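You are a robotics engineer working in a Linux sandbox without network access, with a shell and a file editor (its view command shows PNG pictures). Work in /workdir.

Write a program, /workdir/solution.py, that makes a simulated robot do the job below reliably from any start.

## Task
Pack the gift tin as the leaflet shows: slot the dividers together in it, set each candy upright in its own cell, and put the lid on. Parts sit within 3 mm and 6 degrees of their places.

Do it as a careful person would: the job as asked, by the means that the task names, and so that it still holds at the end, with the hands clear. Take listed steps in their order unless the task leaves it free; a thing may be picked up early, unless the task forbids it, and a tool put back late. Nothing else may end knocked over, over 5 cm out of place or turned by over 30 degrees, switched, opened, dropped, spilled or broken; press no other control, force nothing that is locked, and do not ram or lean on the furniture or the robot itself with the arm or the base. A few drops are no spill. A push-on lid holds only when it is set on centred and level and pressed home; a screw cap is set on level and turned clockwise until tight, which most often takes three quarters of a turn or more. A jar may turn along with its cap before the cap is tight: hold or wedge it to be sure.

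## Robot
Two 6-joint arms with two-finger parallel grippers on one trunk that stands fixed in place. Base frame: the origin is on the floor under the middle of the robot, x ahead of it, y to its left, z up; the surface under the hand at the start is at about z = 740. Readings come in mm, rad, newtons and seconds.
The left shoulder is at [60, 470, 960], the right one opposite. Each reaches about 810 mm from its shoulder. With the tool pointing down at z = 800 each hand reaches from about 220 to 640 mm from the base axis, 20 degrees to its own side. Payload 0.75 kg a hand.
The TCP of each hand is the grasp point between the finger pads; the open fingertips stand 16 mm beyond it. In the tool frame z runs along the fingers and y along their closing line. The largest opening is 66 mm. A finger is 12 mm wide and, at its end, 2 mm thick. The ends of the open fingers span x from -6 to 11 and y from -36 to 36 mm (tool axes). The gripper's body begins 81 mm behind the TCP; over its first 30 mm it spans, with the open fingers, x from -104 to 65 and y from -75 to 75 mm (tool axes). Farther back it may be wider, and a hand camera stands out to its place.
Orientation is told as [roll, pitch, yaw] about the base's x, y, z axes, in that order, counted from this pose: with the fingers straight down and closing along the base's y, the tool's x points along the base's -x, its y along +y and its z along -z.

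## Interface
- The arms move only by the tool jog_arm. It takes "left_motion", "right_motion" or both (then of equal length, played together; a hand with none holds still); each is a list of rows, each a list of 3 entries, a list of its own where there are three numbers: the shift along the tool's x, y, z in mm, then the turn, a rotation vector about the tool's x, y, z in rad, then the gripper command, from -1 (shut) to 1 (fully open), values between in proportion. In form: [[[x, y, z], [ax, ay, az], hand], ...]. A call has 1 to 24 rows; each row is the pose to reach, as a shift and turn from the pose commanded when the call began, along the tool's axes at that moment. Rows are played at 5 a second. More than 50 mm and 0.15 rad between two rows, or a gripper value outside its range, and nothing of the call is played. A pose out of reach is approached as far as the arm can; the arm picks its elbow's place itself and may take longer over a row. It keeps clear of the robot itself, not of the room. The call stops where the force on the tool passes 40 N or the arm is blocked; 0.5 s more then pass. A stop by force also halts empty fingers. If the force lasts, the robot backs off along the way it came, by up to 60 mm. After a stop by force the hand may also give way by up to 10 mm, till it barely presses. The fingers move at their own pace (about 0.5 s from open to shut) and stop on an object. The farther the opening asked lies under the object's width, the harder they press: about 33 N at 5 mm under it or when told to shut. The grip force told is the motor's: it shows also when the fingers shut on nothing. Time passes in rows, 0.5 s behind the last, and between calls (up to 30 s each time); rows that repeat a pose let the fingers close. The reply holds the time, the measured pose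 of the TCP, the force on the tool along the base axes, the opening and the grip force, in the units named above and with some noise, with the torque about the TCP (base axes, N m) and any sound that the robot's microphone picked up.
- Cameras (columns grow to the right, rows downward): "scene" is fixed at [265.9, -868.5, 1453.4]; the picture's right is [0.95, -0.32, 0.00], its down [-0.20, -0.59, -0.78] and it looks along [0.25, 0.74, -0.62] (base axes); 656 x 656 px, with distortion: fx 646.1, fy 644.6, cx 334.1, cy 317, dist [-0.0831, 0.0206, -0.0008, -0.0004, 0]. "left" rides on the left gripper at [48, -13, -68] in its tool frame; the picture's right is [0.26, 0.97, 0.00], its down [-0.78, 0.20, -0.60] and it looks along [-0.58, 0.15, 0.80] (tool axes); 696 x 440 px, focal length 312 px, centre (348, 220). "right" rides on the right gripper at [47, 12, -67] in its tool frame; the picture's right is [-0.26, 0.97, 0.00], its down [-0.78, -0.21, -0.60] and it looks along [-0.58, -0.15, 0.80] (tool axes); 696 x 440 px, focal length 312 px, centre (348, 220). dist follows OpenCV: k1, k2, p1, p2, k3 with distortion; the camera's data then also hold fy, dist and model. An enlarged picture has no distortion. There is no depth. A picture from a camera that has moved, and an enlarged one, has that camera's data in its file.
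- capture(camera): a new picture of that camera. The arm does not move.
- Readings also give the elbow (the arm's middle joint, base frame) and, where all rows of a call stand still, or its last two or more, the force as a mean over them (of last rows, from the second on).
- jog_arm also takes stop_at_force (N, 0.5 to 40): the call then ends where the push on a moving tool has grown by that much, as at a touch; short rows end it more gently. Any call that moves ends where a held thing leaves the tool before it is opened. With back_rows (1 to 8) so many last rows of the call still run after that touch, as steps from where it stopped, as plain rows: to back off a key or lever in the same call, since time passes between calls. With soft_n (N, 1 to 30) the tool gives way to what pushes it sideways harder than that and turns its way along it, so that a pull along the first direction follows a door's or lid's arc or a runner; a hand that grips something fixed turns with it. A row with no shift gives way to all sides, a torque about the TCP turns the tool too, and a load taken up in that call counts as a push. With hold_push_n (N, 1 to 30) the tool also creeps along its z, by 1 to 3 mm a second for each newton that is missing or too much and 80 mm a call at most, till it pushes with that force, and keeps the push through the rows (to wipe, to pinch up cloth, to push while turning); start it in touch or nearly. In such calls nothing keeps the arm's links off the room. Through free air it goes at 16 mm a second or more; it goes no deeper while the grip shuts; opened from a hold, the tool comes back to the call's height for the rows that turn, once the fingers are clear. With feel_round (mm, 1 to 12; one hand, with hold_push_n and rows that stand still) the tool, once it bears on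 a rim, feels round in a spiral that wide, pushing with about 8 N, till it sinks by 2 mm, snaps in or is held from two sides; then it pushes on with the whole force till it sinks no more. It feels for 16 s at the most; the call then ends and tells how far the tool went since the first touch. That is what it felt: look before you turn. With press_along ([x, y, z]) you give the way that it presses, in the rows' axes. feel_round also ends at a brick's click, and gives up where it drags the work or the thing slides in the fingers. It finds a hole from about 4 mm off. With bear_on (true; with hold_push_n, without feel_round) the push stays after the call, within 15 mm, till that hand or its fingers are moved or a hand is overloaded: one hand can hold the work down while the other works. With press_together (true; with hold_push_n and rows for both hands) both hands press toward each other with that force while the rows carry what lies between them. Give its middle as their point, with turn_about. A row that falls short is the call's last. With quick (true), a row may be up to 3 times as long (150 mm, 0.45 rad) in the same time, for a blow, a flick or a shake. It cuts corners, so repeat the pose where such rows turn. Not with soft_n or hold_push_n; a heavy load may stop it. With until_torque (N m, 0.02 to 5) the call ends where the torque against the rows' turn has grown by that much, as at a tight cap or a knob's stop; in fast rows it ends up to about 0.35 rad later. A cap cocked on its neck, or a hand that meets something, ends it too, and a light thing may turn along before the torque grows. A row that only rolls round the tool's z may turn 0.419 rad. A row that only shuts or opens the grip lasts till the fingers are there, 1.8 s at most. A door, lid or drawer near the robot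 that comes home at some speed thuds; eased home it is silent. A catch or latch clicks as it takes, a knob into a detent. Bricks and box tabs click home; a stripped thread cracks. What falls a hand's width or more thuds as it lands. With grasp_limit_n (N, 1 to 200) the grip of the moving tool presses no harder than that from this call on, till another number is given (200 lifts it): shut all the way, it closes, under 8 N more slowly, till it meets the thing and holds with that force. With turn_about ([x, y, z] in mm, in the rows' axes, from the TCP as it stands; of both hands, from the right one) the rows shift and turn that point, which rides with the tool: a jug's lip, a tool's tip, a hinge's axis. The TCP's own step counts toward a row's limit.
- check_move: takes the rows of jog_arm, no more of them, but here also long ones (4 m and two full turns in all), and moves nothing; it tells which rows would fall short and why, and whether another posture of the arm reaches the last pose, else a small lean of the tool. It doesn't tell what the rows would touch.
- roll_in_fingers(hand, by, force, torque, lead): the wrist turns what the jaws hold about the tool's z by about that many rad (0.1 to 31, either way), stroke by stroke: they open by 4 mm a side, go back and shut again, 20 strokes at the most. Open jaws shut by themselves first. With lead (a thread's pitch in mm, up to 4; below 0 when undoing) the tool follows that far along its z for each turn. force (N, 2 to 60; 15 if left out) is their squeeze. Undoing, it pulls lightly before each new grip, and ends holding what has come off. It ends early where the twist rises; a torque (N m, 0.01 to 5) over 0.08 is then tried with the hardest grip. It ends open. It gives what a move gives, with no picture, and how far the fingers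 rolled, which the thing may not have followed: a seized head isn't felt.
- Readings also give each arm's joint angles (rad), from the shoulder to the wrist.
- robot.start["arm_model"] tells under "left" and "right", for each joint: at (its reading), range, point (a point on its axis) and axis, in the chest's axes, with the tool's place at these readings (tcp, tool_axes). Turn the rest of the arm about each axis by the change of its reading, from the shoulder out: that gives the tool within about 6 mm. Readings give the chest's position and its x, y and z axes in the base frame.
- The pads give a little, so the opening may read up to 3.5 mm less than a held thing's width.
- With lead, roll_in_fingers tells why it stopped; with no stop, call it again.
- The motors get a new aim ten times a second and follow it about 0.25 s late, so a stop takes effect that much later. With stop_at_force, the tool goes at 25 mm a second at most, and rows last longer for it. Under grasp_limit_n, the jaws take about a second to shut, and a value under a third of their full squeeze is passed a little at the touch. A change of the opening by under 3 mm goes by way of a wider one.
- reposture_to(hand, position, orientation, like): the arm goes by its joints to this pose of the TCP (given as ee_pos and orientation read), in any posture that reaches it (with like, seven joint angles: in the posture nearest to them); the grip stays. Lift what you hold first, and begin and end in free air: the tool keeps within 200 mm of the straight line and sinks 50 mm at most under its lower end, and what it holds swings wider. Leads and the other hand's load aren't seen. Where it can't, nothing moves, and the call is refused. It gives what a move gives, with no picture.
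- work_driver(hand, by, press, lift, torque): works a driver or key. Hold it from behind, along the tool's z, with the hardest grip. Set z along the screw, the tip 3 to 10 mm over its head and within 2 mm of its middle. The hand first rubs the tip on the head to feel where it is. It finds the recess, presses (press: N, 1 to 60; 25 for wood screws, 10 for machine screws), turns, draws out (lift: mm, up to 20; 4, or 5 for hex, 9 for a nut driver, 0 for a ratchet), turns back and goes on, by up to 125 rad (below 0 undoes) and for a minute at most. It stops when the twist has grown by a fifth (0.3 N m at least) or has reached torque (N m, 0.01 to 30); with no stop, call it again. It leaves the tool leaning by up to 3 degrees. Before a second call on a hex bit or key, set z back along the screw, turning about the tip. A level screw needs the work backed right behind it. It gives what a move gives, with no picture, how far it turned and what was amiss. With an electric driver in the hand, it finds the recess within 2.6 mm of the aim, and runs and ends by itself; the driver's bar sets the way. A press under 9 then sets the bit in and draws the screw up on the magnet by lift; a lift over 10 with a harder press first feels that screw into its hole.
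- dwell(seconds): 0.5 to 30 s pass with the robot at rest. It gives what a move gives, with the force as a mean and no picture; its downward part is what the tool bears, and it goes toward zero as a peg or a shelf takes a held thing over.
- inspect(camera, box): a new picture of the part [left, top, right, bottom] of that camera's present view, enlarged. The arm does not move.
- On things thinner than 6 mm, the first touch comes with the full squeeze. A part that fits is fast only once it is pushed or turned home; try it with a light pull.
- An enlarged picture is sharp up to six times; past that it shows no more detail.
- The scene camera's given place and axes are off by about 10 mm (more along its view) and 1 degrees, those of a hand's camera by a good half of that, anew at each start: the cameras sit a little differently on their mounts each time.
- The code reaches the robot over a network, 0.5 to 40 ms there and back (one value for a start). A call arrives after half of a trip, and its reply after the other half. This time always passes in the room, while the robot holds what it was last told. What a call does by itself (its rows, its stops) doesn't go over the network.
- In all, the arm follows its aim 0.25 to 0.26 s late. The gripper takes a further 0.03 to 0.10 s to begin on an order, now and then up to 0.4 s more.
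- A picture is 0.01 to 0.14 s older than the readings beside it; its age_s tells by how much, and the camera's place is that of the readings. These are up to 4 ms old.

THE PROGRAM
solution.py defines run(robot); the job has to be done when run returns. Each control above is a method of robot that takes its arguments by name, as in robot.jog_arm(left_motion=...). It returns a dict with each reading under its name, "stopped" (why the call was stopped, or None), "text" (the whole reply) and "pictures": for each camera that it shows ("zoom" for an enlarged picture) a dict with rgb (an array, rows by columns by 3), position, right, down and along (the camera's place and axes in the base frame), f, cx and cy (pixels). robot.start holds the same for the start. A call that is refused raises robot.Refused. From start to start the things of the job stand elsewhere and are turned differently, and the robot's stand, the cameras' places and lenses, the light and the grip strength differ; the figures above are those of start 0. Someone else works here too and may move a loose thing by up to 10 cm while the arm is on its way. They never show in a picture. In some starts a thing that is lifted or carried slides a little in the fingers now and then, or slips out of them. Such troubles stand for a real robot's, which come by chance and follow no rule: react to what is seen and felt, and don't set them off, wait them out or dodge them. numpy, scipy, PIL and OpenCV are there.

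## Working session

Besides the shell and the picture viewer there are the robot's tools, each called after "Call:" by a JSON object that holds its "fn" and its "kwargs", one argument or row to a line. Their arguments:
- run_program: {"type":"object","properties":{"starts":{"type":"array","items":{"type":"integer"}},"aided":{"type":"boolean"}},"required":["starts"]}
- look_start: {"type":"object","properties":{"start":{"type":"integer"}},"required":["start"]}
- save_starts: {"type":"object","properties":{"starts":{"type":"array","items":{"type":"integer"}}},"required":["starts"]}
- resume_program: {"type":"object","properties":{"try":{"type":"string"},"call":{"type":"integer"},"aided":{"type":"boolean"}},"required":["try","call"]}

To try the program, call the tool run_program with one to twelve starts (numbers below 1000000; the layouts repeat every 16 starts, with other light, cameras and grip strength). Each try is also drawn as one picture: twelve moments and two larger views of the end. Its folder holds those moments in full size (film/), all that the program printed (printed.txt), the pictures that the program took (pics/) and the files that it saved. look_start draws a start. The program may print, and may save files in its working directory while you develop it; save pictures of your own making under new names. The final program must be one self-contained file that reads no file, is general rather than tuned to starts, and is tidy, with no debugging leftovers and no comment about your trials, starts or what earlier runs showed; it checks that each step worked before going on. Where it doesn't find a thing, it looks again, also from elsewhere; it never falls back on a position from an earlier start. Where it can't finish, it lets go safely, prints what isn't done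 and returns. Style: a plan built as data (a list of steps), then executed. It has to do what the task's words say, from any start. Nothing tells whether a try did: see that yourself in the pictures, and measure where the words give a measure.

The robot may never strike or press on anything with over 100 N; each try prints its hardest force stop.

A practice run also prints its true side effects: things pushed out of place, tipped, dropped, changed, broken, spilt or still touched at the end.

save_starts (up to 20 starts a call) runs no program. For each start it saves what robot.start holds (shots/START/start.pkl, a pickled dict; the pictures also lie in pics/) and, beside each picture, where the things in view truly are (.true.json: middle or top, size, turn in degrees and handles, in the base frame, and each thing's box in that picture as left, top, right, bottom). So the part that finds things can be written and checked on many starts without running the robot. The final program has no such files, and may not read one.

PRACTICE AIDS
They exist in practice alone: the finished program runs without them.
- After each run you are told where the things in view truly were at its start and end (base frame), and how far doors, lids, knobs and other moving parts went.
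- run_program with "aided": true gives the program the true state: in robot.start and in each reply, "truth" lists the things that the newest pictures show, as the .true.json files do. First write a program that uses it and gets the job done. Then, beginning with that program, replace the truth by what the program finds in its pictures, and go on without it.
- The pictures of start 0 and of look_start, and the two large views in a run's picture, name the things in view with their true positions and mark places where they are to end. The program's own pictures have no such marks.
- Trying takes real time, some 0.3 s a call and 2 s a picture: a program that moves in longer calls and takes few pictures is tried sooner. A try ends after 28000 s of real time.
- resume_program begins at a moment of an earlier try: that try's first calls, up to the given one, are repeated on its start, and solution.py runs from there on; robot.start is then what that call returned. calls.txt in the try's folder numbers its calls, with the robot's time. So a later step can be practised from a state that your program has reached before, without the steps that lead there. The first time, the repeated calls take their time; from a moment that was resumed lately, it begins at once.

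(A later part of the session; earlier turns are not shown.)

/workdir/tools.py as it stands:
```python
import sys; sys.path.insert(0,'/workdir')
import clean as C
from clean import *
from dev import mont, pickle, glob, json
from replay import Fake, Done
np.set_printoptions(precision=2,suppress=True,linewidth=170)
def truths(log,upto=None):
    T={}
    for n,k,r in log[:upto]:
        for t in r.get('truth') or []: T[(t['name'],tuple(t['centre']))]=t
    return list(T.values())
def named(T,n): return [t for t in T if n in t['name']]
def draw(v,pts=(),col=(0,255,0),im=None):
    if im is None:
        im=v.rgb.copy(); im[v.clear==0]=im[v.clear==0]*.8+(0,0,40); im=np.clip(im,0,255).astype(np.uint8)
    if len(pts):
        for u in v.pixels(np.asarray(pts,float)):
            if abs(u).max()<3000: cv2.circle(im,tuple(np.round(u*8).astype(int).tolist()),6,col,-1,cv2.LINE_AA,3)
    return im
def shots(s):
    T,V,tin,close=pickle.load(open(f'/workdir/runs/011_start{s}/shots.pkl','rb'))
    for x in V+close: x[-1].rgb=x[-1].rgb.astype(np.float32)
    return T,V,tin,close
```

```bash
cd /workdir && cat src/p5_calibration.py src/p6_world.py src/p6z_planner.py
```

```text
# ------------------------------------------------------------------------------- calibration

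def whitener(information, floor):
    """Matrix that turns the error of a measured pose into standard deviations."""
    covariance = inv(information + np.diag([1e-6] * 3 + [1e-2] * 3)) + np.diag(np.square(floor))
    return np.linalg.cholesky(inv(covariance)).T


class Calibration:
    """Least-squares fit of both arms' errors to their pictures of the tin and their fingers."""

    def __init__(self, arms):
        self.arms = arms
        self.places = []        # x, y and yaw of every place at which the tin was seen
        self.sightings = []     # (arm, place or None, function that gives the misfit)
        self.covariance = np.diag(np.tile(CALIBRATION_SPREAD, len(arms)) ** 2)

    def columns(self, arm):
        size = len(CALIBRATION_SPREAD)
        return np.arange(size) + size * self.arms.index(arm)

    def add_fingers(self, arm, view, seen):
        camera = inv(seen.pose) @ view.pose
        weigh = whitener(seen.information, spread_of(0.2, 0.2, 0.1, 0.1))
        self.sightings.append((arm, None, lambda x: weigh @ twist(camera @ inv(arm.camera_mount(x)))))
        self.solve()

    def add_tin(self, arm, view, seen):
        """Learn from a picture of the tin, at its last place or at a new one; returns that place."""
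        q, tin = view.joints, inv(view.pose) @ seen.pose
        weigh = whitener(seen.information, spread_of(0.3, 0.3, 0.1, 0.1))

        def misfit(x):
            error = inv(arm.camera_at(q, x[:-3]) @ tin) @ flat(x[-3], x[-2], TABLE, x[-1])
            return weigh @ twist(error if error[0, 0] > 0 else HALF_TURN @ error)

        if not self.places or self.surprise(arm, misfit) > 7:
            self.places.append(np.array([*seen.pose[:2, 3], yaw_of(seen.pose)]))
        self.sightings.append((arm, len(self.places) - 1, misfit))
        self.solve()
        x, y, yaw = self.places[-1]
        return flat(x, y, TABLE, yaw)

    def surprise(self, arm, misfit):
        """By how many standard deviations a sighting misses the last place of the tin."""
        used = np.r_[self.columns(arm), -3, -2, -1]
        error, J = slopes(misfit, np.r_[arm.calibration, self.places[-1]], [1e-5] * len(used))
        return math.sqrt(error @ inv(np.eye(6) + J @ self.covariance[np.ix_(used, used)] @ J.T) @ error)

    def solve(self, rounds=3):
        known = len(self.arms) * len(CALIBRATION_SPREAD)
        x = np.concatenate([arm.calibration for arm in self.arms] + self.places)
        spread = np.r_[np.tile(CALIBRATION_SPREAD, len(self.arms)), [300, 300, 1] * len(self.places)]
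        for _ in range(rounds):
            normal, pull = np.diag(spread ** -2.0), x / spread ** 2 * (np.arange(len(x)) < known)
            for arm, place, misfit in self.sightings:
                used = self.columns(arm)
                if place is not None:
                    used = np.r_[used, known + 3 * place + np.arange(3)]
                error, J = slopes(misfit, x[used], spread[used] * 1e-4)
                weight = 1 / math.sqrt(1 + error @ error / 12)
                normal[np.ix_(used, used)] += weight * J.T @ J
                pull[used] += weight * J.T @ error
            x = x - np.linalg.solve(normal, pull)
        for arm in self.arms:
            arm.calibration = x[self.columns(arm)]
        self.places, self.covariance = list(x[known:].reshape(-1, 3)), inv(normal)

    def doubt(self, arm, T, tin):
        """How much a picture of the tin from this tool pose would teach."""
        q, used = arm.joints(T), self.columns(arm)
        seen = inv(tin) @ arm.camera_at(q)
        _, J = slopes(lambda x: twist(seen @ inv(arm.camera_at(q, x)) @ tin),
                      arm.calibration, CALIBRATION_SPREAD * 1e-4)
        J = J / spread_of(0.4, 0.6, 0.2, 0.15)[:, None]
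        return np.linalg.slogdet(np.eye(6) + J @ self.covariance[np.ix_(used, used)] @ J.T)[1]


# --------------------------------------------------------------------- clearances and grips

# The upright prisms that make up each thing: half length, half width, corner radius, top, wall.
SOLID = 999.0
SHAPES = {
    'tin': [(*TIN, 0, TIN_HEIGHT, TIN_WALL), (*TIN, 0, TIN_FLOOR, SOLID)],
    'lid': [(*LID, 0, LID_HEIGHT, SOLID), (11, 11, 11, KNOB_TOP, SOLID)],
    'rack': [(*RACK, 0, RACK_HEIGHT, SOLID)],
    'tray': [(TRAY, TRAY, 0, TRAY_HEIGHT, 6), (TRAY, TRAY, 0, TRAY_FLOOR, SOLID)],
    'leaflet': [(50, 260, 0, 310, SOLID)],
    **{kind: [(length / 2, 1, 0, DIVIDER_HEIGHT, SOLID)] for kind, length in DIVIDER_LENGTH.items()},
    **{kind: [(*[CANDY_RADIUS] * 3, CUP_HEIGHT, SOLID), (14, 14, 14, CANDY_HEIGHT, SOLID)]
       for kind in CANDIES},
}


@dataclass(frozen=True)
class Handling:
    """How a kind of part is held."""
    sites: tuple        # points to pinch, each with the heading of the hand in degrees
    depth: float        # how far the fingertips reach past that point
    leans: tuple
    width: float        # of the part between the pads
    approach: float     # opening on the way down to it
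    release: float      # opening to let it go
    squeeze: float      # N
    hover: float        # how far over the grip the fingers are clear of it


def all_round(height):
    return tuple(((0, 0, height), heading) for heading in range(0, 360, 10))


WALL_SITES = tuple(((x * (TIN[0] - 1.5), y * (TIN[1] - 1.5), TIN_HEIGHT - 10), 90 * abs(x) + turn)
                   for x, y in ((1, 0), (-1, 0), (0, 1), (0, -1)) for turn in (0, 180))
EDGE_SITES = tuple(((0, 0, DIVIDER_HEIGHT - 4), heading) for heading in (0, 180))
HANDLING = {
    'tin': Handling(WALL_SITES, 12, range(-20, 31, 10), TIN_WALL, 30, 24, 200, 36),
    'lid': Handling(all_round(KNOB_TOP - 7), 9, range(0, 36, 5), 22, 44, 40, 200, 30),
    **{kind: Handling(EDGE_SITES, 5, range(-20, 26, 5), 2, 16, 12, 200, 24) for kind in DIVIDER_LENGTH},
    **{kind: Handling(all_round(17), 4.5, (*range(-20, 41, 10), 45, 50, 55), 31, 48, 38, 20, 32) for kind in CANDIES},
}


@dataclass(eq=False)
class Part:
    kind: str
    pose: np.ndarray
    packed: bool = False

    def hull(self):
        """Points on the edges of the part, in its own frame."""
        rings = []
        for half_x, half_y, radius, top, _ in SHAPES[self.kind]:
            outline = radius * unit(ring(1, 1)[::15]) if radius else ring(half_x, half_y)[::5]
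            outline = np.vstack([outline, -outline])
            rings += [np.column_stack([outline, np.full(len(outline), z)]) for z in (0, top)]
        return np.vstack(rings)

    def margin(self, points, prism=0):
        """Horizontal distance of points from the part's outline, below zero inside it."""
        half_x, half_y, radius, *_ = SHAPES[self.kind][prism]
        local = abs((points - self.pose[:3, 3]) @ self.pose[:3, :2]) + radius
        return outside(local[..., 0] - half_x, local[..., 1] - half_y) - radius

    def distance(self, points):
        heights, distances = (points - self.pose[:3, 3]) @ self.pose[:3, 2], []
        for prism, (*_, top, wall) in enumerate(SHAPES[self.kind]):
            side = self.margin(points, prism)
            distances.append(outside(np.maximum(side, -side - wall), heights - top))
        return np.min(distances, 0)

    def grips(self):
        """Tool poses, in the part's frame, at which it can be held."""
        handling = HANDLING[self.kind]
        return [frame(site, pointing_down(heading * DEG, lean * DEG)) @ frame((0, 0, handling.depth - TIP))
                for site, heading in handling.sites for lean in handling.leans]


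def centred(grip, kind):
    """The grip as it is once the pads have drawn the part into their middle."""
    part = inv(grip)
    if kind in DIVIDER_LENGTH:
        normal = part[:3, 1] * np.sign(part[1, 1])
        part[:3, :3] = rotv(np.cross(normal, (0, 1, 0))) @ part[:3, :3]
    if kind != 'tin':
        part[1, 3] -= apply(part, HANDLING[kind].sites[0][0])[1]
    return inv(part)


def upright(T, grip):
    """The tool pose, turned about the wrist till the held part is level."""
    axes = (levelled(T @ inv(grip)) @ grip)[:3, :3]
    return frame(T[:3, 3] + HAND * (axes[:, 2] - T[:3, 2]), axes)


def outside(a, b):
    """Signed distance from the corner of the region where both a and b are negative."""
    return np.hypot(np.maximum(a, 0), np.maximum(b, 0)) + np.minimum(np.maximum(a, b), 0)


def clearance(points, parts):
    """Least distance of a set of points from the table and the parts, up to 30 mm."""
    points = points[points[:, 2] < TABLE + 300]
    low, high = points.min(0, initial=1e4), points.max(0, initial=-1e4)
    least = min(30, low[2] - TABLE)
    for part in parts:
        size = math.hypot(*SHAPES[part.kind][0][:2]) + 30
        if (low[:2] - size < part.pose[:2, 3]).all() and (part.pose[:2, 3] < high[:2] + size).all():
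            least = min(least, part.distance(points).min())
    return least


def standing(pose, parts):
    """The pose at the height of what a candy there stands on."""
    for part in parts:
        floor = {'tray': TRAY_FLOOR, 'tin': TIN_FLOOR}.get(part.kind)
        if floor and part.margin(pose[:3, 3]) < 0:
            return levelled(pose, TABLE + floor)
    return levelled(pose, TABLE)


def find_candies(views, area, others):
    """The upright candies in an area, each measured in the nearest view that shows it well."""
    views = [view.without(p for p in others if p.kind in ('tin', 'lid', 'leaflet')) for view in views]
    spots = [(norm(view.pose[:3, 3] - (x, y, TABLE)), flat(x, y, TABLE), view)
             for view in views for x, y in red_spots(view, area)]
    found = []
    for distance, spot, view in sorted(spots, key=lambda entry: entry[0]):
        if distance > 480 or any(apart(spot, part.pose) < 31 for part in found):
            continue
        fits = {kind: fit_candy([view], standing(spot, others), kind, 6, 90)
                for kind in ('praline', 'chocolate', 'truffle')}
        kind = candy_kind(view, best(fits.values()).pose)
        seen = fits.get(kind, fits['praline'])
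        if seen.matched > 28 and clearance(raised(seen.pose, 25)[None, :3, 3], others) > 12:
            found.append(Part(kind, levelled(seen.pose)))
    return found


# ---------------------------------------------------------------------------------- planning

@dataclass
class Transfer:
    score: float
    arm: Arm
    part: Part
    grip: np.ndarray
    goal: np.ndarray


def ease(arm, T, opening, others, least_room):
    """How well a hand can work at a pose, by its room and its reach; -inf where it can't."""
    slack = min(arm.slack(T), arm.slack(raised(T, 55)))
    room = clearance(apply(T, hand_points(opening)), others) if slack > 0.035 else -math.inf
    return min(room, 4) + 12 * min(slack, 0.3) + 6 * -T[2, 2] if room > least_room else -math.inf


def approach_opening(part):
    handling = HANDLING[part.kind]
    return handling.release + 2 if part.packed else handling.approach


def turned(kind, goal):
    """All poses that come to the same for this kind of part."""
    return [goal @ flat(0, 0, 0, yaw * DEG) for yaw in range(0, 360, 30 if kind == 'truffle' else 180)]


def plan_transfer(arms, part, goals, parts):
    """The easiest way to take a part to one of the goals in a single grip, or None."""
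    others, handling = [other for other in parts if other is not part], HANDLING[part.kind]
    chosen = None
    for arm, grip in itertools.product(arms, part.grips()):
        picking = ease(arm, part.pose @ grip, approach_opening(part), others, -1.5 if part.packed else 1)
        for goal in goals if picking > -math.inf else ():
            score = picking + 1.5 * ease(arm, goal @ grip, handling.release, others, -0.2)
            if score > (chosen.score if chosen else -math.inf):
                chosen = Transfer(score, arm, part, grip, goal)
    return chosen


def strain(arm, pose, easy):
    """By how much a place lies beyond an arm's easy reach."""
    return max(0, apart(arm.base, pose) - easy)


def free_spots(candy, parts, picker, placer):
    """Free places for a candy among the other things, the handiest for the two arms first."""
    others = [other for other in parts if other is not candy]
    loose = np.float32([part.pose[:2, 3] for part in parts if part.kind != 'leaflet'])
    covered, spots = cv2.convexHull(loose), []
    for x, y in itertools.product(range(290, 620, 20), range(-420, 300, 20)):
        spot = standing(flat(x, y, TABLE), others)
        room = min(abs(part.margin(spot[:3, 3])) if part.kind == 'tray' else part.margin(spot[:3, 3])
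                   for part in others)
        if room > 40 and cv2.pointPolygonTest(covered, (x, y), True) > -10:
            cost = strain(picker, spot, 560) + strain(placer, spot, 500) + 0.1 * apart(spot, candy.pose)
            spots.append((cost - min(room, 60), spot))
    return [spot for _, spot in sorted(spots, key=lambda entry: entry[0])]


def plan_restaging(arms, candy, goals, parts):
    """A transfer of a candy to a free place from which it can go on to one of the goals."""
    routes = [free_spots(candy, parts, picker, placer) for picker in arms[::-1] for placer in arms[::-1]]
    others = [other for other in parts if other is not candy]
    for rank, spots in itertools.product(range(0, 12, 3), routes):
        if rank < len(spots):
            yaws = [spots[rank] @ flat(0, 0, 0, yaw * DEG) for yaw in range(0, 360, 60)]
            first = plan_transfer(arms, candy, yaws, parts)
            if first and (not goals or plan_transfer(arms, Part(candy.kind, first.goal), goals, others)):
                return first
    return None


def in_the_way(station, parts):
    """The loose candies that stand where the tin is to go."""
    return [part for part in parts if part.kind in CANDIES and not part.packed
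            and Part('tin', station).margin(part.pose[:3, 3]) < CANDY_RADIUS + 14]


def stations(tin, arms, parts):
    """Places at which both arms can work in the tin, the handiest first."""
    fixed, hull = [p for p in parts if p is not tin and p.kind not in CANDIES], tin.hull()
    rated = [(sum(strain(arm, tin.pose, 560) for arm in arms) - 25, tin.pose)]
    for x, y, turn in itertools.product(range(340, 481, 10), range(-90, 91, 10), range(-30, 31, 10)):
        pose = flat(x, y, TABLE, yaw_of(tin.pose) + turn * DEG)
        points = apply(pose, hull)
        if points[:, 0].min() > WORK_AREA[0][0] + 20 and min(p.margin(points).min() for p in fixed) > 14:
            cost = sum(strain(arm, pose, 560) for arm in arms) + 8 * len(in_the_way(pose, parts))
            rated.append((cost + 0.03 * apart(pose, tin.pose) + 0.15 * abs(turn), pose))
    return [pose for _, pose in sorted(rated, key=lambda entry: entry[0])]
```

```bash
cd /workdir && cat src/p7_job.py; cat dev_run.py dbg.py build.py tmp/peck.py notes.sh fits.py sub.py
```

```text
# ------------------------------------------------------------------------------ moving and seeing

class Workcell:
    """Both arms and what they know of the things on the table."""

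    def __init__(self, robot):
        self.robot = robot
        self.left, self.right = self.arms = [Arm(robot, side) for side in ('left', 'right')]
        self.calibration = Calibration(self.arms)
        self.tin, self.parts = None, []
        self.held = None        # the transfer under way, with its grip as last measured

    def other(self, arm):
        return self.right if arm is self.left else self.left

    def loose(self, kind):
        return [part for part in self.parts if part.kind == kind and not part.packed]

    def contents(self):
        return [part for part in self.parts if part.packed]

    def carried_by(self, arm):
        return self.held.part if self.held and self.held.arm is arm else None

    def stance(self, arm, bearing, radius, height):
        """Tool pose at a radius from the shoulder; bearings count towards the other arm."""
        yaw = bearing * DEG * (1 if arm is self.right else -1)
        position = arm.base[:3, 3] + spin(2, yaw) @ (radius, 0, TABLE + height - arm.base[2, 3])
        return frame(position, pointing_down(yaw))

    def park(self, arm):
        home = self.stance(arm, -8, 280, 230)
        if apart(arm.tool, home) > 40:
            self.travel(arm, home)

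    def travel(self, arm, goal):
        """Go up, over whatever is in between and down to a pose; a held part stays level."""
        load, points = self.carried_by(arm), hand_points(arm.opening)
        start, end = arm.q, arm.joints(goal)
        count = math.ceil(max(norm(gap(goal, arm.tool)[:3]) / 15, abs(end - start).max() / 0.06, 1))
        poses = [arm.tool_at(start + (end - start) * k / count) for k in range(count + 1)]
        if load:
            points = np.vstack([points, apply(inv(self.held.grip), load.hull())])
            poses = [upright(T, self.held.grip) for T in poses]
        others = [part for part in self.parts if part is not load]
        floor = TABLE + (50 if others else 70)
        for T in poses:
            body = apply(T, points)
            low = body[:, 2].min()
            while floor < TABLE + 200 and clearance(body + (0, 0, max(0, floor - low)), others) < 12:
                floor = max(floor, low) + 3
        poses = [raised(T, max(0, floor - apply(T, points)[:, 2].min())) for T in poses]
        arm.through([poses[0], *poses[::2], poses[-1], poses[-1], goal])

    def viewpoints(self, arm, target, distances):
        """Tool poses from which the camera has a point in clear view."""
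        poses, hand = [], hand_points(FULL_OPENING)
        for turn, lean, sway, distance in itertools.product(
                range(-150, 151, 30), (-25, -10, 10, 25), (-20, 0, 20), distances):
            axes = pointing_down(arm.bearing(target) + turn * DEG, lean * DEG, sway * DEG)
            T = frame(target - axes @ apply(arm.camera_mount(), np.array([0, -0.16, 1]) * distance), axes)
            body = apply(T, hand)
            if arm.slack(T) > 0.1 and body[:, 2].min() > TABLE + 70 and body[:, 0].max() < 690:
                poses.append(T)
        return poses

    def overview(self, arm, near, points):
        """Take a picture of all these points from a pose that is much like the given one."""
        heading, leans = -unit(near[:3, 0] * (1, 1, 0)), [0] if self.carried_by(arm) else range(-40, 21, 5)
        poses = [frame(near[:3, 3] - back * heading + (0, 0, up), near[:3, :3] @ spin(1, -lean * DEG))
                 for back in range(-60, 181, 15) for up in range(60, 181, 20) for lean in leans]
        poses = [T for T in poses if arm.sees(T, points) and arm.slack(T) > 0.05]
        if not poses:
            raise Trouble(f'the {arm.side} camera cannot get a good view')
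        self.travel(arm, min(poses, key=lambda T: norm(arm.joints(T) - arm.joints(near))))
        return arm.look()

    # the survey

    def measure_fingers(self, arm):
        for opening in (28.0, FULL_OPENING):
            arm.set_opening(opening)
            view = arm.look()
            seen = fit_fingers(view, arm.tool, arm.width)
            if seen.share > 0.7:
                self.calibration.add_fingers(arm, view, seen)

    def scan(self, arm):
        self.park(self.other(arm))
        shots = []
        for radius, bearings, height in ((250, (0, 45), 290), (400, (60, 32, 4), 250), (520, (0, 25, 48), 190)):
            for bearing in bearings:
                self.travel(arm, self.stance(arm, bearing, radius, height))
                shots.append((arm, arm.look()))
        return shots

    def move_tin(self, pose):
        """Note a new pose of the tin; what is packed goes along."""
        pose = pose if (inv(self.tin.pose) @ pose)[0, 0] > 0 else pose @ HALF_TURN
        for part in self.contents():
            part.pose = pose @ inv(self.tin.pose) @ part.pose
        self.tin.pose = pose

    def find_tin(self, view):
        """The tin in a picture that shows all of it, wherever it may have gone."""
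        yaws = yaw_of(self.tin.pose) + np.arange(-44, 45, 4) * DEG
        guesses = [self.tin.pose, search([view], TIN_PATTERN, around(self.tin.pose, 130), yaws, 4)[0]]
        if not self.calibration.places:
            guesses.append(guesses[1] @ flat(0, 0, 0, 90 * DEG))
        return best(fit([view], guess, tin_outline, spread_of(15, 15, 4, 4), (24, 16, 10, 6, 4, 2, 1.5))
                    for guess in guesses)

    def calibrate(self, arm, count):
        """Learn an arm's errors from the views of the tin that teach the most."""
        self.park(self.other(arm))
        arm.opening = FULL_OPENING
        for _ in range(count):
            poses = self.viewpoints(arm, raised(self.tin.pose, 20)[:3, 3], (230, 310, 390))
            if not poses:
                return
            self.travel(arm, max(poses, key=lambda T: self.calibration.doubt(arm, T, self.tin.pose)))
            view = arm.look()
            seen = self.find_tin(view)
            if seen.share > 0.72 and seen.matched > 100:
                self.move_tin(self.calibration.add_tin(arm, view, seen))

    def find_parts(self, shots):
        """Rebuild the list of loose things from pictures of the whole table."""
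        for arm, view in shots:
            view.pose = arm.camera_at(view.joints)
        views = [view.without([self.tin]) for _, view in shots]
        lid, tray, rack, foot = (search(views, pattern, area, np.radians(yaws), pitch)[0]
                                 for pattern, area, yaws, pitch in FURNITURE)
        parts = [self.tin, Part('lid', lid), Part('tray', tray), Part('rack', rack),
                 Part('leaflet', foot @ frame(rotation=spin(1, LEAFLET_LEAN)) @ frame((50, 0, 0)))]
        parts += [Part(kind, rack @ frame((0, y, RACK_FLOOR))) for kind, y in RACK_SLOTS]
        self.parts = parts + find_candies(views, WORK_AREA, parts) + self.contents()

    def survey(self):
        for arm in self.arms:
            arm.anchor()
            self.measure_fingers(arm)
        shots = self.scan(self.left) + self.scan(self.right)
        found = [search([view], TIN_PATTERN, WORK_AREA, np.arange(0, 180, 6) * DEG, 6) for _, view in shots]
        self.tin = Part('tin', max(found, key=lambda entry: entry[1])[0])
        for arm in sorted(self.arms, key=lambda arm: apart(arm.base, self.tin.pose)):
            self.calibrate(arm, 6)
            for view in (view for taker, view in shots if taker is arm):
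                view.pose = arm.camera_at(view.joints)
                seen = fit([view], self.tin.pose, tin_outline, spread_of(8, 8, 2, 2), (12, 8, 4, 2, 1.5))
                if seen.share > 0.8 and seen.matched > 100:
                    self.move_tin(self.calibration.add_tin(arm, view, seen))
        self.find_parts(shots)

    # close looks

    def sight_tin(self, view):
        """Correct the tin's pose from a close picture."""
        if self.held:
            self.held.part.pose = self.held.arm.tool @ inv(self.held.grip)
        view = view.without(self.contents() + ([self.held.part] if self.held else []))
        seen = fit([view], levelled(self.tin.pose, TABLE), tin_outline, spread_of(2, 1, 0.3, 0.7), (6, 4, 3, 2, 1.5))
        LOG('tin', seen.matched, round(seen.share, 2), twist(inv(levelled(self.tin.pose, TABLE)) @ seen.pose) * (1, 1, 1, 57, 57, 57))
        if seen.share < 0.6 or seen.matched < 25:
            raise Trouble('the tin is not where it was')
        self.move_tin(seen.pose)

    def sight_divider(self, arm, part, grip):
        """Correct a divider's pose from a picture of both its ends, with the hand over it."""
        arm.opening = 40
        view = self.overview(arm, part.pose @ grip, apply(part.pose, part.hull() * (1.1, 1, 1)))
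        seen = fit_divider([view], part.pose, part.kind, 10, 2)
        LOG('sight', part.kind, seen.matched, round(seen.share, 2), twist(inv(part.pose) @ seen.pose) * (1, 1, 1, 57, 57, 57))
        if seen.share < 0.6:
            raise Trouble(f'the {part.kind} is not where it was')
        part.pose = levelled(seen.pose)

    def sight(self, arm, part):
        """Correct the pose of a part under the hand."""
        view = arm.look()
        if part.kind == 'tin':
            return self.sight_tin(view)
        if part.kind in CANDIES:
            seen = fit_candy([view], standing(part.pose, self.parts), part.kind, 12, 30)
        else:
            seen = fit([view], part.pose, lid_outline, spread_of(5, 1, 0.3, 3), (10, 6, 4, 2, 1))
        LOG('sight', part.kind, seen.matched, round(seen.share, 2), twist(inv(part.pose) @ seen.pose) * (1, 1, 1, 57, 57, 57))
        if seen.share < 0.5:
            raise Trouble(f'the {part.kind} is not where it was')
        part.pose = levelled(seen.pose)


# ----------------------------------------------------------------------------------- the job

class Packer(Workcell):

    def pick(self, transfer):
        arm, part, handling = transfer.arm, transfer.part, HANDLING[transfer.part.kind]
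        self.park(self.other(arm))
        if part.kind in DIVIDER_LENGTH:
            self.sight_divider(arm, part, transfer.grip)
        arm.opening = approach_opening(part)
        self.travel(arm, raised(part.pose @ transfer.grip, handling.hover))
        if part.kind not in DIVIDER_LENGTH:
            self.sight(arm, part)
        grip = part.pose @ transfer.grip
        arm.aim(raised(grip, handling.hover), 0.7 * DEG)
        if not arm.glide(grip):
            raise Trouble(f'the fingers met something on the way to the {part.kind}')
        before = arm.tool
        arm.set_opening(0, grasp_limit_n=handling.squeeze)
        LOG('gripped', part.kind, arm.width, twist(inv(grip) @ before) * (1, 1, 1, 57, 57, 57), twist(inv(before) @ arm.tool)[:3])
        if abs(arm.width - handling.width) > 5:
            raise Trouble(f'the {part.kind} is not in the fingers')
        part.packed = False
        self.held = Transfer(0, arm, part, centred(inv(part.pose) @ arm.tool, part.kind), transfer.goal)
        arm.through([raised(arm.tool, 35)], 10)
        if part.kind in DIVIDER_LENGTH:
            self.check_hold(arm.look())

    def check_hold(self, view):
        arm, part = self.held.arm, self.held.part
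        part.pose = arm.tool @ inv(self.held.grip)
        if part.kind in CANDIES:
            seen = fit_candy([view.unmasked()], part.pose, part.kind, 6, 15)
        elif part.kind in DIVIDER_LENGTH:
            seen = fit([view], part.pose, divider_outline(part.kind), np.r_[0.01, 0.5, 0.01, 1e-4, 1e-4, DEG], (2, 1.2, 0.8))
        else:
            return
        LOG('hold', seen.matched, round(seen.share, 2), twist(inv(part.pose) @ seen.pose) * (1, 1, 1, 57, 57, 57))
        if seen.share > 0.5:
            part.pose = seen.pose
            self.held.grip = inv(part.pose) @ arm.tool

    def slot_in(self, arm, final):
        """Lower a divider to the floor; where it catches, slide it to and fro till it drops."""
        for _ in range(3):
            arm.glide(raised(final, -2))
            height = arm.tool[2, 3]
            LOG('slot', twist(inv(self.held.goal) @ arm.tool @ inv(self.held.grip)) * (1, 1, 1, 57, 57, 57))
            if height < final[2, 3] + 3:
                return
            axis = self.held.goal[:3, 0 if height > final[2, 3] + 30 else 1]
            for way in (3, -6, 9, -12, 6):
                arm.shift([axis * way / 2, axis * way, axis * way])
                LOG('  sweep', twist(inv(self.held.goal) @ arm.tool @ inv(self.held.grip))[:3])
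                if arm.tool[2, 3] < height - 2:
                    break
        raise Trouble('the divider does not go in')

    def put(self, into_tin):
        held = self.held
        arm, part, handling = held.arm, held.part, HANDLING[held.part.kind]
        place = inv(self.tin.pose) @ held.goal
        rise = TIN_HEIGHT + 14 - TIN_FLOOR if into_tin else 20
        if part.kind in DIVIDER_LENGTH:
            self.sight_tin(self.overview(arm, held.goal @ held.grip, apply(self.tin.pose, self.tin.hull() * (0.9, 0.9, 1))))
            held.goal = self.tin.pose @ place
        self.travel(arm, raised(held.goal, rise) @ held.grip)
        if part.kind in CANDIES:
            self.check_hold(arm.look(apply(arm.tool @ inv(held.grip), part.hull() * 1.3)))
        if into_tin:
            self.sight_tin(arm.look())
            held.goal = self.tin.pose @ place
        final = held.goal @ held.grip
        arm.aim(raised(final, rise), 0.3 * DEG if part.kind in DIVIDER_LENGTH else 0.7 * DEG)
        if part.kind in DIVIDER_LENGTH:
            self.slot_in(arm, final)
        else:
            arm.glide(raised(final, -2))
        LOG('put', part.kind, twist(inv(held.goal) @ arm.tool @ inv(held.grip)) * (1, 1, 1, 57, 57, 57))
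        arm.set_opening(handling.release)
        self.held, part.pose, part.packed = None, held.goal, into_tin
        if part is self.tin:
            part.pose = levelled(part.pose)
        arm.through([raised(arm.tool, 50)], 10)

    def transfer(self, transfer, into_tin=False):
        if transfer is None:
            raise Trouble('no grip reaches both places')
        LOG('transfer', transfer.arm.side, transfer.part.kind, transfer.part.pose[:2, 3], '->', transfer.goal[:2, 3], 'lean', round(-math.degrees(math.asin(transfer.grip[2, 0]))))
        self.pick(transfer)
        self.put(into_tin)

    def bring_tin(self):
        station = stations(self.tin, self.arms, self.parts)[0]
        if station is self.tin.pose:
            return
        for candy in in_the_way(station, self.parts):
            self.transfer(plan_restaging(self.arms, candy, [], self.parts + [Part('tin', station)]))
        self.transfer(plan_transfer(self.arms, self.tin, [station], self.parts))
        for arm in self.arms:
            self.calibrate(arm, 5)

    def pack(self, kind, column, row):
        goal = self.tin.pose @ flat(column * CELL[0], row * CELL[1], TIN_FLOOR, 90 * DEG * (kind == 'short divider'))
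        goals = turned(kind, goal)
        options = [plan_transfer(self.arms, part, goals, self.parts) for part in self.loose(kind)]
        options = [option for option in options if option]
        if not options:
            part = self.loose(kind)[0]
            self.transfer(plan_restaging(self.arms, part, goals, self.parts))
            options = [plan_transfer(self.arms, part, goals, self.parts)]
        chosen = max(options, key=lambda option: option.score)
        self.transfer(chosen, True)
        HOOK('packed', self, chosen)


PLAN = [
    ('survey',),
    ('bring_tin',),
    ('pack', 'long divider', 0, 0.5), ('pack', 'long divider', 0, -0.5),
    ('pack', 'short divider', 0.5, 0), ('pack', 'short divider', -0.5, 0),
    ('pack', 'praline', -1, 1), ('pack', 'praline', -1, 0), ('pack', 'praline', 1, 0), ('pack', 'praline', 1, -1),
    ('pack', 'chocolate', 1, 1), ('pack', 'chocolate', -1, -1),
    ('pack', 'divinity', 0, 1), ('pack', 'divinity', 0, -1),
    ('pack', 'truffle', 0, 0),
]


def run(robot):
    packer = Packer(robot)
    for action, *arguments in PLAN:
        getattr(packer, action)(*arguments)
# ---- development hooks
_LOGS=[]
def LOG(*a): _LOGS.append(' '.join([f'[{REC.n}]']+[str(x) for x in a]))
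def SETTLE(w,e,f=''): _LOGS.append(f'[{REC.n}] ~{w} {e*(1,1,1,57,57,57)} {f}')
def truth_report(P):
    T=REC.truth or []
    tin=[t for t in T if t['name']=='gift tin']
    if not tin: return
    F=flat(*tin[0]['centre'][:2],TABLE,tin[0]['yaw']*DEG); out=[]
    for t in T:
        p=apply(inv(F),t['centre'])
        if t is not tin[0] and abs(p[0])<95 and abs(p[1])<90: out.append('%s(%.1f %.1f %.0f y%.0f t%.0f)'%(t['name'].split()[-1 if 'pecan' in t['name'] else 0][:4],*p,(t['yaw']-tin[0]['yaw']+45)%180-45,t.get('tilt',0)))
    LOG('TRUE tin',tin[0]['centre'],tin[0]['yaw'],*out)
def HOOK(what,P,t=None):
    if what=='packed':
        t.arm.look(); truth_report(P)
def run(robot):
    P=Packer(robot)
    try:
        for i,(action,*arguments) in enumerate(PLAN[:STOP]):
            LOG('==',action,*arguments); getattr(P,action)(*arguments)
    finally:
        open('notes.txt','w').write('\n'.join(_LOGS)+'\n')
STOP=8
# ---- development harness: records all replies so that a try can be replayed offline
import pickle as _pickle, time as _time, traceback as _tb
np.set_printoptions(precision=2,suppress=True,linewidth=170)
class _Rec:
    def __init__(s,robot):
        s.r=robot; s.start=robot.start; s.Refused=robot.Refused; s.log=[('start',{},s.strip(robot.start))]; s.truth=robot.start.get('truth'); s.n=0
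    def strip(s,r):
        r=dict(r)
        if 'pictures' in r: r['pictures']={k:{a:b for a,b in p.items() if a!='rgb'} for k,p in r['pictures'].items()}
        return r
    def __getattr__(s,name):
        def call(**k):
            r=getattr(s.r,name)(**k); s.n+=1; s.log.append((name,k,s.strip(r)))
            if r.get('truth'): s.truth=r['truth']
            return r
        return call
_run=run
def run(robot):
    global REC
    REC=_Rec(robot); t=_time.process_time()
    try: _run(REC)
    except Exception: print(_tb.format_exc()[-420:])
    finally:
        if type(robot).__name__!='Fake': _pickle.dump(REC.log,open('log.pkl','wb'))
        print('calls',REC.n,'pics',sum(n in('capture','inspect') for n,_,_ in REC.log),'cpu',round(_time.process_time()-t))
import sys,glob,os
os.chdir('/workdir')
src=''.join(open(f).read() for f in sorted(glob.glob('src/p*.py')))
open('clean.py','w').write(src.rstrip()+'\n')
tail=''.join(open(f).read()+'\n' for f in sys.argv[1:])
open('solution.py','w').write(src.rstrip()+'\n'+('\n\n'+tail if tail else ''))
def put(self, into_tin, _put=Packer.put):
    held=self.held; arm,part=held.arm,held.part
    if part.kind not in DIVIDER_LENGTH: return _put(self,into_tin)
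    place=inv(self.tin.pose)@held.goal; half=DIVIDER_LENGTH[part.kind]/2
    def ends():
        e=twist(inv(held.goal)@arm.tool@inv(held.grip)); return np.array([e[1]+half*e[5],e[1]-half*e[5],e[0],e[2]+TIN_FLOOR])
    top=GUIDE_HEIGHT if part.kind[0]=='l' else 23
    offs=[.5,-.5,1,-1,1.5,-1.5] if self.loose(part.kind)[1:] else []
    for k,off in enumerate(offs+[0]*4):
        self.sight_tin(self.overview(arm,held.goal@held.grip,apply(self.tin.pose,self.tin.hull()*(.9,.9,1)))); held.goal=self.tin.pose@place
        final=held.goal@frame((0,off,0))@held.grip
        self.travel(arm,raised(final,54)); arm.aim(raised(final,54),.25*DEG)
        ok=arm.glide(raised(final,top+3-TIN_FLOOR)); a=ends()
        ok2=ok and arm.glide(raised(final,top-5-TIN_FLOOR)); b=ends()
        LOG('PECK',off,ok,a,ok2,b,arm.push)
        if ok2 and off==0:
            arm.glide(raised(final,-3)); LOG('floor',ends(),arm.push)
            if ends()[3]<7: break
        arm.through([raised(arm.tool,50)],10)
    arm.set_opening(12); self.held,part.pose,part.packed=None,held.goal,True
    arm.through([raised(arm.tool,50)],10)
Packer.put=put
STOP=6
#!/bin/bash
# notes.sh RUNPREFIX [from-pattern]
for d in /workdir/runs/$1*; do echo "## $(basename $d)"; grep -v '~' $d/notes.txt | sed -n "/${2:-.}/,\$p" | sed 's/  */ /g'; done
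"""replay a run with the present solution.py; collect all fits. usage: fits.py RUN call,call,... [cols]"""
import sys,os,importlib.util,io,contextlib; sys.path.insert(0,'/workdir')
import numpy as np,cv2
from replay import *
from dev import mont
def load(path='/workdir/solution.py'):
    sp=importlib.util.spec_from_file_location('S',path); S=importlib.util.module_from_spec(sp); sys.modules['S']=S; sp.loader.exec_module(S); return S
def replay(d,S=None,stop=10**9):
    S=S or load(); F=[]; of=S.fit; fk=Fake(os.path.abspath(d),stop)
    def fit(views,g,o,*a,**k):
        r=of(views,g,o,*a,**k); F.append((fk.i,views,g,o,a,r)); return r
    S.fit=fit; cwd=os.getcwd(); os.chdir('/workdir/tmp')
    try:
        with contextlib.redirect_stdout(io.StringIO()): S.run(fk)
    except Done: pass
    os.chdir(cwd); S.fit=of
    return S,F
def show(S,v,o,pose,reach=1):
    im=v.rgb.copy(); im[v.clear==0]=im[v.clear==0]*.85+(0,0,30); im=np.clip(im,0,255).astype(np.uint8)
    (p,t,out),f,c=o(v,pose); px=v.pixels(S.apply(pose,p)); n=S.unit(v.pixels(S.apply(pose,p+t))-px)[:,::-1]*(1,-1)
    n*=np.sign(((v.pixels(S.apply(pose,p+out))-px)*n).sum(1))[:,None]
    span=np.clip(reach*v.f/np.maximum(v.depth(S.apply(pose,p)),1),2,60); off,found=S.seek(v,px,n,span,f,c); ok=found&(abs(off)<span/2)
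    for u,a,b in zip(px,ok,found):
        if abs(u).max()<3000: cv2.circle(im,tuple(np.round(u*8).astype(int).tolist()),8,(0,255,0) if a else (255,255,0) if b else (0,80,255),-1,cv2.LINE_AA,3)
    return im
if __name__=='__main__':
    ims=[]
    for d,calls in zip(sys.argv[1::2],sys.argv[2::2]):
        calls=[int(c) for c in calls.split(',')]; S,F=replay(glob.glob(f'/workdir/runs/{d}')[0],stop=max(calls)+2)
        for c in calls:
            fs=[f for f in F if f[0]==c]
            if not fs: print('no fit at',c); continue
            i,views,g,o,a,r=fs[-1]; ims.append(show(S,views[-1],o,r.pose,a[-1][-1] if a else 1)); print(c,r.matched,round(r.share,2))
    mont(ims,min(2,len(ims)))
def sub(f,a,b):
    f='/workdir/src/'+f; s=open(f).read(); assert s.count(a)>=1,(f,a); open(f,'w').write(s.replace(a,b))
def cut(f,a,b,new):
    f='/workdir/src/'+f; s=open(f).read(); i=s.index(a); j=s.index(b,i) if b else len(s); open(f,'w').write(s[:i]+new+s[j:])
```

```bash
cd /workdir && ls runs | tail -12; ls runs/022*/ | head -30; cat runs/022_start0/calls.txt 2>/dev/null | head -20; cat tmp/lag.py; cat replay.py; cat dev.py | head -60; ls tmp
```

```text
014_start2
015_start2
016_start2
017_start7
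018_start7
019_start7
020_start2
020_start7
021_start2
021_start7
022_start2
022_start7
runs/022_start2/:
calls.txt
film
film.png
log.pkl
notes.txt
pics
printed.txt
solution.py

runs/022_start7/:
calls.txt
film
film.png
log.pkl
notes.txt
pics
printed.txt
solution.py
import sys; sys.path.insert(0,'/workdir')
from tools import *
np.set_printoptions(precision=1,suppress=True,linewidth=170,sign=' ')
def commands(d):
    """per call: side, list of commanded poses (rows), measured q, reply"""
    F=Fake('/workdir/runs/'+d); log=F.log
    class R: start=F.start
    A={s:Arm(R,s) for s in('left','right')}; out={}
    for i,(n,k,r) in enumerate(log):
        if n=='reposture_to':
            a=A[k['hand']]; o=k['orientation']; a.command=inv(a.base)@frame(k['position'],spin(2,o[2])@spin(1,o[1])@spin(0,o[0])@pointing_down(0)); a.read(r)
        if n=='jog_arm':
            s='left' if 'left_motion' in k else 'right'; a=A[s]
            P=[a.command@nudge(np.r_[row[0],row[1]]) for row in k[s+'_motion']]; out[i]=(s,[a.command]+P,None,r); a.command=P[-1]; a.read(r); out[i]=(s,out[i][1],a.q.copy(),r)
    return out
def trace(C,a,b):
    for i in range(a,b+1):
        if i not in C: continue
        s,P,q,r=C[i]; c=inverse(P[-1]); c0=inverse(P[0]); T=forward(q); ax=spin(2,q[0]); e=gap(T,P[-1])
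        print(i,len(P)-1,'dcmd',(c-c0)[[1,2,4]]*1e3,'lag',(q-c)[[1,2,4]]*1e3,'err',(e[:3]@ax)[[0,2]],round((e[3:]@ax)[1]*1e3,1),'F',(np.array(r[s+'_wrist_force'])@ax)[[0,2]])
if __name__=='__main__':
    C=commands('022_start2'); trace(C,156,167); trace(C,172,183); C=commands('022_start7'); trace(C,206,218)
import pickle,glob,numpy as np
from PIL import Image
class Done(BaseException): pass
class Fake:
    replay=True
    class Refused(Exception): pass
    def __init__(s,d,stop=10**9):
        s.d=d; s.log=pickle.load(open(d+'/log.pkl','rb')); s.i=0; s.stop=stop
        fs=sorted((f for f in glob.glob(d+'/pics/*.png') if not f.split('/')[-1].startswith('000_')),key=lambda f:int(f.split('/')[-1].split('_')[0]))
        s.file=dict(zip([i for i,(n,a,r) in enumerate(s.log) if i and r.get('pictures')],fs))
        s.start=s.get(0)
    def get(s,i):
        r=dict(s.log[i][2])
        if r.get('pictures'):
            r['pictures']={c:dict(p,rgb=np.array(Image.open(s.file[i] if i else f'{s.d}/pics/000_{c}.png').convert('RGB'))) for c,p in r['pictures'].items()}
        return r
    def __getattr__(s,name):
        def call(**k):
            # skips or repeats moves so that the pictures stay in step
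            if s.i+1>=min(len(s.log),s.stop): raise Done()
            if name in('capture','inspect'):
                s.i+=1
                while s.log[s.i][0] not in('capture','inspect'):
                    s.i+=1
                    if s.i>=len(s.log): raise Done()
                return s.get(s.i)
            if s.log[s.i+1][0] in('capture','inspect'):
                j=s.i
                while s.log[j][0] in('capture','inspect'): j-=1
                return s.log[j][2]
            s.i+=1
            return s.get(s.i)
        return call
import numpy as np, json, cv2, glob, os, pickle
from PIL import Image
from scipy.spatial.transform import Rotation as Rot
def load(f):
    p=json.load(open(f[:-4]+'.json'))
    for k in ('position','right','down','along'): p[k]=np.array(p[k],float)
    p['rgb']=np.array(Image.open(f).convert('RGB'))
    return p
def mont(ims,cols,out='/workdir/tmp/a.png',sc=1.0):
    ims=[cv2.resize(np.ascontiguousarray(i),None,fx=sc,fy=sc,interpolation=cv2.INTER_AREA if sc<1 else cv2.INTER_CUBIC) if sc!=1 else i for i in ims]
    w=max(i.shape[1] for i in ims);h=max(i.shape[0] for i in ims)
    rows=(len(ims)+cols-1)//cols
    m=np.zeros((h*rows,w*cols,3),np.uint8)
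    for k,i in enumerate(ims):
        if i.ndim==2: i=np.dstack([i]*3)
        m[(k//cols)*h:(k//cols)*h+i.shape[0],(k%cols)*w:(k%cols)*w+i.shape[1]]=i
    Image.fromarray(m).save(out)
a.png
b.png
c.png
c1.py
c2.py
c3.py
c4.py
cal.pkl
cal2.pkl
collect.py
d1.py
e.py
e1.py
ex1.py
ex1b.py
ex1c.py
ex1d.py
ex2.py
ex2b.py
ex2c.py
ex3.py
ex3b.py
ex3c.py
g1.py
h1.py
k1.py
k2.py
k3.py
k4.py
k5.py
k6.py
k7.py
lag.py
lay.py
m0.png
m1.png
m2.png
m3.png
mont.py
mounts.pkl
notes.txt
o0.txt
o1.txt
peck.py
q.py
q2.py
r1.py
r2.py
r3.py
st.py
st2.py
st3.py
st4.py
st5.py
st6.py
t1.py
t10.py
t11.py
t2.py
t3.py
t4.py
t5.py
t6.py
t7.py
t8.py
t9.py
tr.py
w1.py
w2.py
w3.py
```

View /workdir/start0/pics/000_scene.png

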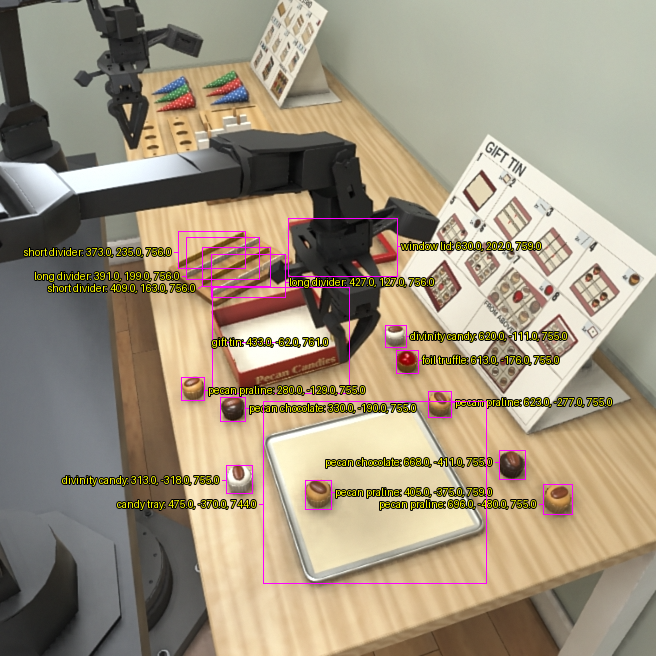

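```bash
cd /workdir && ./notes.sh 022_start7 | head -70; ls runs/022_start7/pics | grep png | tail -20; cat runs/022_start7/printed.txt | tail
```

```text
## 022_start7
[0] == survey
[77] == bring_tin
[77] transfer right chocolate [382.14 110.1 ] -> [ 430. -140.] lean 30
[79] sight chocolate 50 0.83 [-2.99 2.94 -0. -0. -0. -3.4 ]
[90] gripped chocolate 32.6 [ 2.63 -0.2 1.06 -0.16 0.49 -0.17] [-1.13 -0.16 0.19]
[93] hold 30 0.5 [ 0.04 1.76 0. -0. 0. 4.96]
[102] put chocolate [-0.33 -0.33 -0.94 0.34 -0.5 -0.03]
[104] transfer right truffle [312.22 69.6 ] -> [ 430. -220.] lean 20
[107] sight truffle 45 0.75 [ 3.24 -0.54 -0. 0. -0. -2.21]
[117] gripped truffle 32.1 [-0.63 -0.1 0.2 0.47 0.78 -0.26] [-1.13 0.61 0.3 ]
[121] hold 39 0.65 [-0.23 -0.52 0. 0. -0. 0.13]
[129] put truffle [-1.22 0.43 -1.99 0.25 -0.1 0.13]
[131] transfer left tin [557.47 142.78] -> [350. 50.] lean 0
[136] tin 70 0.89 [-1.21 -0.06 0.23 0.01 -0.12 -0. ]
[146] gripped tin 2.5 [ 2.16 -1.89 1.28 0.48 0.59 -0.04] [-0.06 0.6 -0.06]
[155] put tin [-1.48 1.58 -1.06 0.42 0.22 0.18]
[185] == pack long divider 0 0.5
[185] transfer left long divider [373.5 291.99] -> [347.58 76.74] lean 0
[190] sight long divider 86 0.98 [ 3.49 0.59 0.4 -0. -0. 1.14]
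[200] gripped long divider 0.8 [ 1.64 0.2 -0.58 -0. -0.13 -0.06] [-0.09 0.04 0.1 ]
[202] hold 16 0.8 [ 0. 0.03 0. -0. 0. -0.17]
[204] tin 96 1.0 [-0.31 1.13 -0.78 0.01 -0.04 0.03]
[218] PECK 0.5 True [ 2.17 1.38 -0.97 22.49] True [ 3.09 2.1 -1.5 13.54] 1.9
[221] tin 96 0.96 [-1.43 2.2 -0.63 0.03 -0.07 -0.56]
[229] PECK -0.5 False [-0.72 -0.62 -0.32 28.73] False [-0.72 -0.62 -0.32 28.73] 5.6
[232] tin 96 0.98 [-0.08 -0.05 -0.58 -0. -0.04 -0.2 ]
[247] PECK 1 True [ 2.94 0.64 -1.49 21.46] True [ 4.03 1.58 -1.82 14.11] 1.6
[250] tin 98 0.98 [-1.33 1.78 -0.67 0.03 -0.08 -0.54]
[260] PECK -1 False [-0.73 -3. -0.55 28.25] False [-0.73 -3. -0.55 28.25] 11.3
[263] tin 96 0.98 [-0.53 0.21 -0.72 -0.01 -0.06 -0.09]
[278] PECK 1.5 True [ 2.11 0.89 -1.2 22.53] True [ 4.35 2.73 -0.97 12.88] 2.0
[281] tin 98 0.99 [-0.97 2.33 -0.59 0.03 -0.08 -0.65]
[289] PECK -1.5 False [-0.66 -1.6 -1.22 27.61] False [-0.66 -1.6 -1.22 27.61] 5.9
[292] tin 98 0.98 [-0.7 0.27 -0.68 -0. -0.06 -0.23]
[306] PECK 0 True [ 1.45 0.62 -1.34 22.51] True [ 2.15 1.17 -1.04 14.95] 0.3
[313] floor [-1.56 -2.17 2.22 2.08] 15.9
[316] TRUE tin [349.0, 57.0, 761.0] 178.0 long(-1.1 -26.1 13 y0 t0)
[316] == pack long divider 0 -0.5
[316] transfer left long divider [402.17 366.67] -> [341.79 31.32] lean 0
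[318] sight long divider 86 0.98 [ 3.94 0.73 -0.32 0. 0. 1.14]
[329] gripped long divider 0.6 [ 0.87 -0.13 1.01 -0.27 0.06 -0.19] [-0.03 0.03 0.29]
[331] hold 17 0.85 [ 0. 0.15 0. -0. 0. -0.28]
[333] tin 99 1.0 [ 1.91 -1.64 -0.49 -0.06 0. -0.22]
[355] PECK 0 True [ 2.06 0.85 -0.86 20.98] False [ 1.87 0.23 -0.5 16.68] 9.1
[358] tin 101 0.98 [-1.64 0.27 -0.47 -0.03 -0.07 -0.45]
[375] PECK 0 True [ 2.41 1.72 -1.9 22.84] False [-0.06 -0.85 0.27 15.13] 5.7
[378] tin 101 0.99 [-1.24 -0.75 -0.51 -0.03 -0.07 -0.39]
[396] PECK 0 True [ 0.66 -0.4 0.14 22.78] True [ 0.1 -1.55 0.95 14.76] 5.1
[399] floor [ 0.16 -1.66 1.42 9.14] 15.9
[402] tin 102 1.0 [-1.49 1.18 -0.29 -0.01 -0.06 0.25]
[416] PECK 0 True [ 0.86 0.15 0.26 22.54] True [ 2.5 1.59 -1.36 14.39] 1.2
[419] floor [-0.06 -1.51 -0.37 10.86] 11.7
[423] TRUE tin [343.0, 58.0, 761.0] 178.0 long(0.6 41.0 4 y0 t90) long(-0.1 -26.0 13 y0 t0)
[423] == pack short divider 0.5 0
[423] transfer left short divider [387.83 329.33] -> [369.38 55.92] lean 0
[425] sight short divider 79 0.99 [ 4.53 0.72 -0.28 0. 0. 1.16]
[436] gripped short divider 0.8 [ 1.44 -0.36 1.19 -0.47 0.05 -0.07] [0. 0. 0.1]
[438] hold 10 0.5 [ 0. 0.09 0. -0. 0. -0.13]
[441] tin 58 0.64 [-1.36 -0.7 0.19 0. 0.03 -0.06]
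[457] PECK 0.5 True [ 1.04 -0.28 -0.81 25.31] False [ 1.15 -0.3 -0.61 20.41] 9.8
[460] tin 89 0.98 [-1.15 -0.24 -0.69 0.06 -0.03 -0. ]
[475] PECK -0.5 True [ 2.3 1.01 1.38 24.39] False [-0.46 -1.8 0.72 19.6 ] 7.9
[478] tin 92 1.0 [ 0.52 -1.71 -0.69 0.09 -0.05 -0.12]
[493] PECK 1 True [ 1.93 0.99 1.55 26.62] False [ 1.53 0.48 1.38 19.32] 7.1
[496] tin 89 0.97 [-0.14 -0.95 -0.64 0.07 -0.05 0.06]
[512] PECK -1 True [ 1.02 -0.08 1.3 25.26] False [ 0.3 -0.86 1.41 19.18] 5.7
[515] tin 92 1.0 [ 0.56 -1.78 -0.84 0.1 -0.06 -0.08]
[532] PECK 1.5 True [ 2.06 1.18 0.64 24.74] False [ 0.81 -0.23 -0.28 21.41] 9.2
[535] tin 92 0.99 [-0.64 -0.38 -0.7 0.06 -0.06 0.12]
470_left.png
472_left.png
485_left.png
488_left.png
508_left.png
526_left.png
545_left.png
565_left.png
585_left.png
606_left.png
623_left.png
642_left.png
661_left.png
680_left.png
683_left.png
696_left.png
699_left.png
708_left.png
719_left.png
746_left.png
calls 692 pics 83 cpu 23
```

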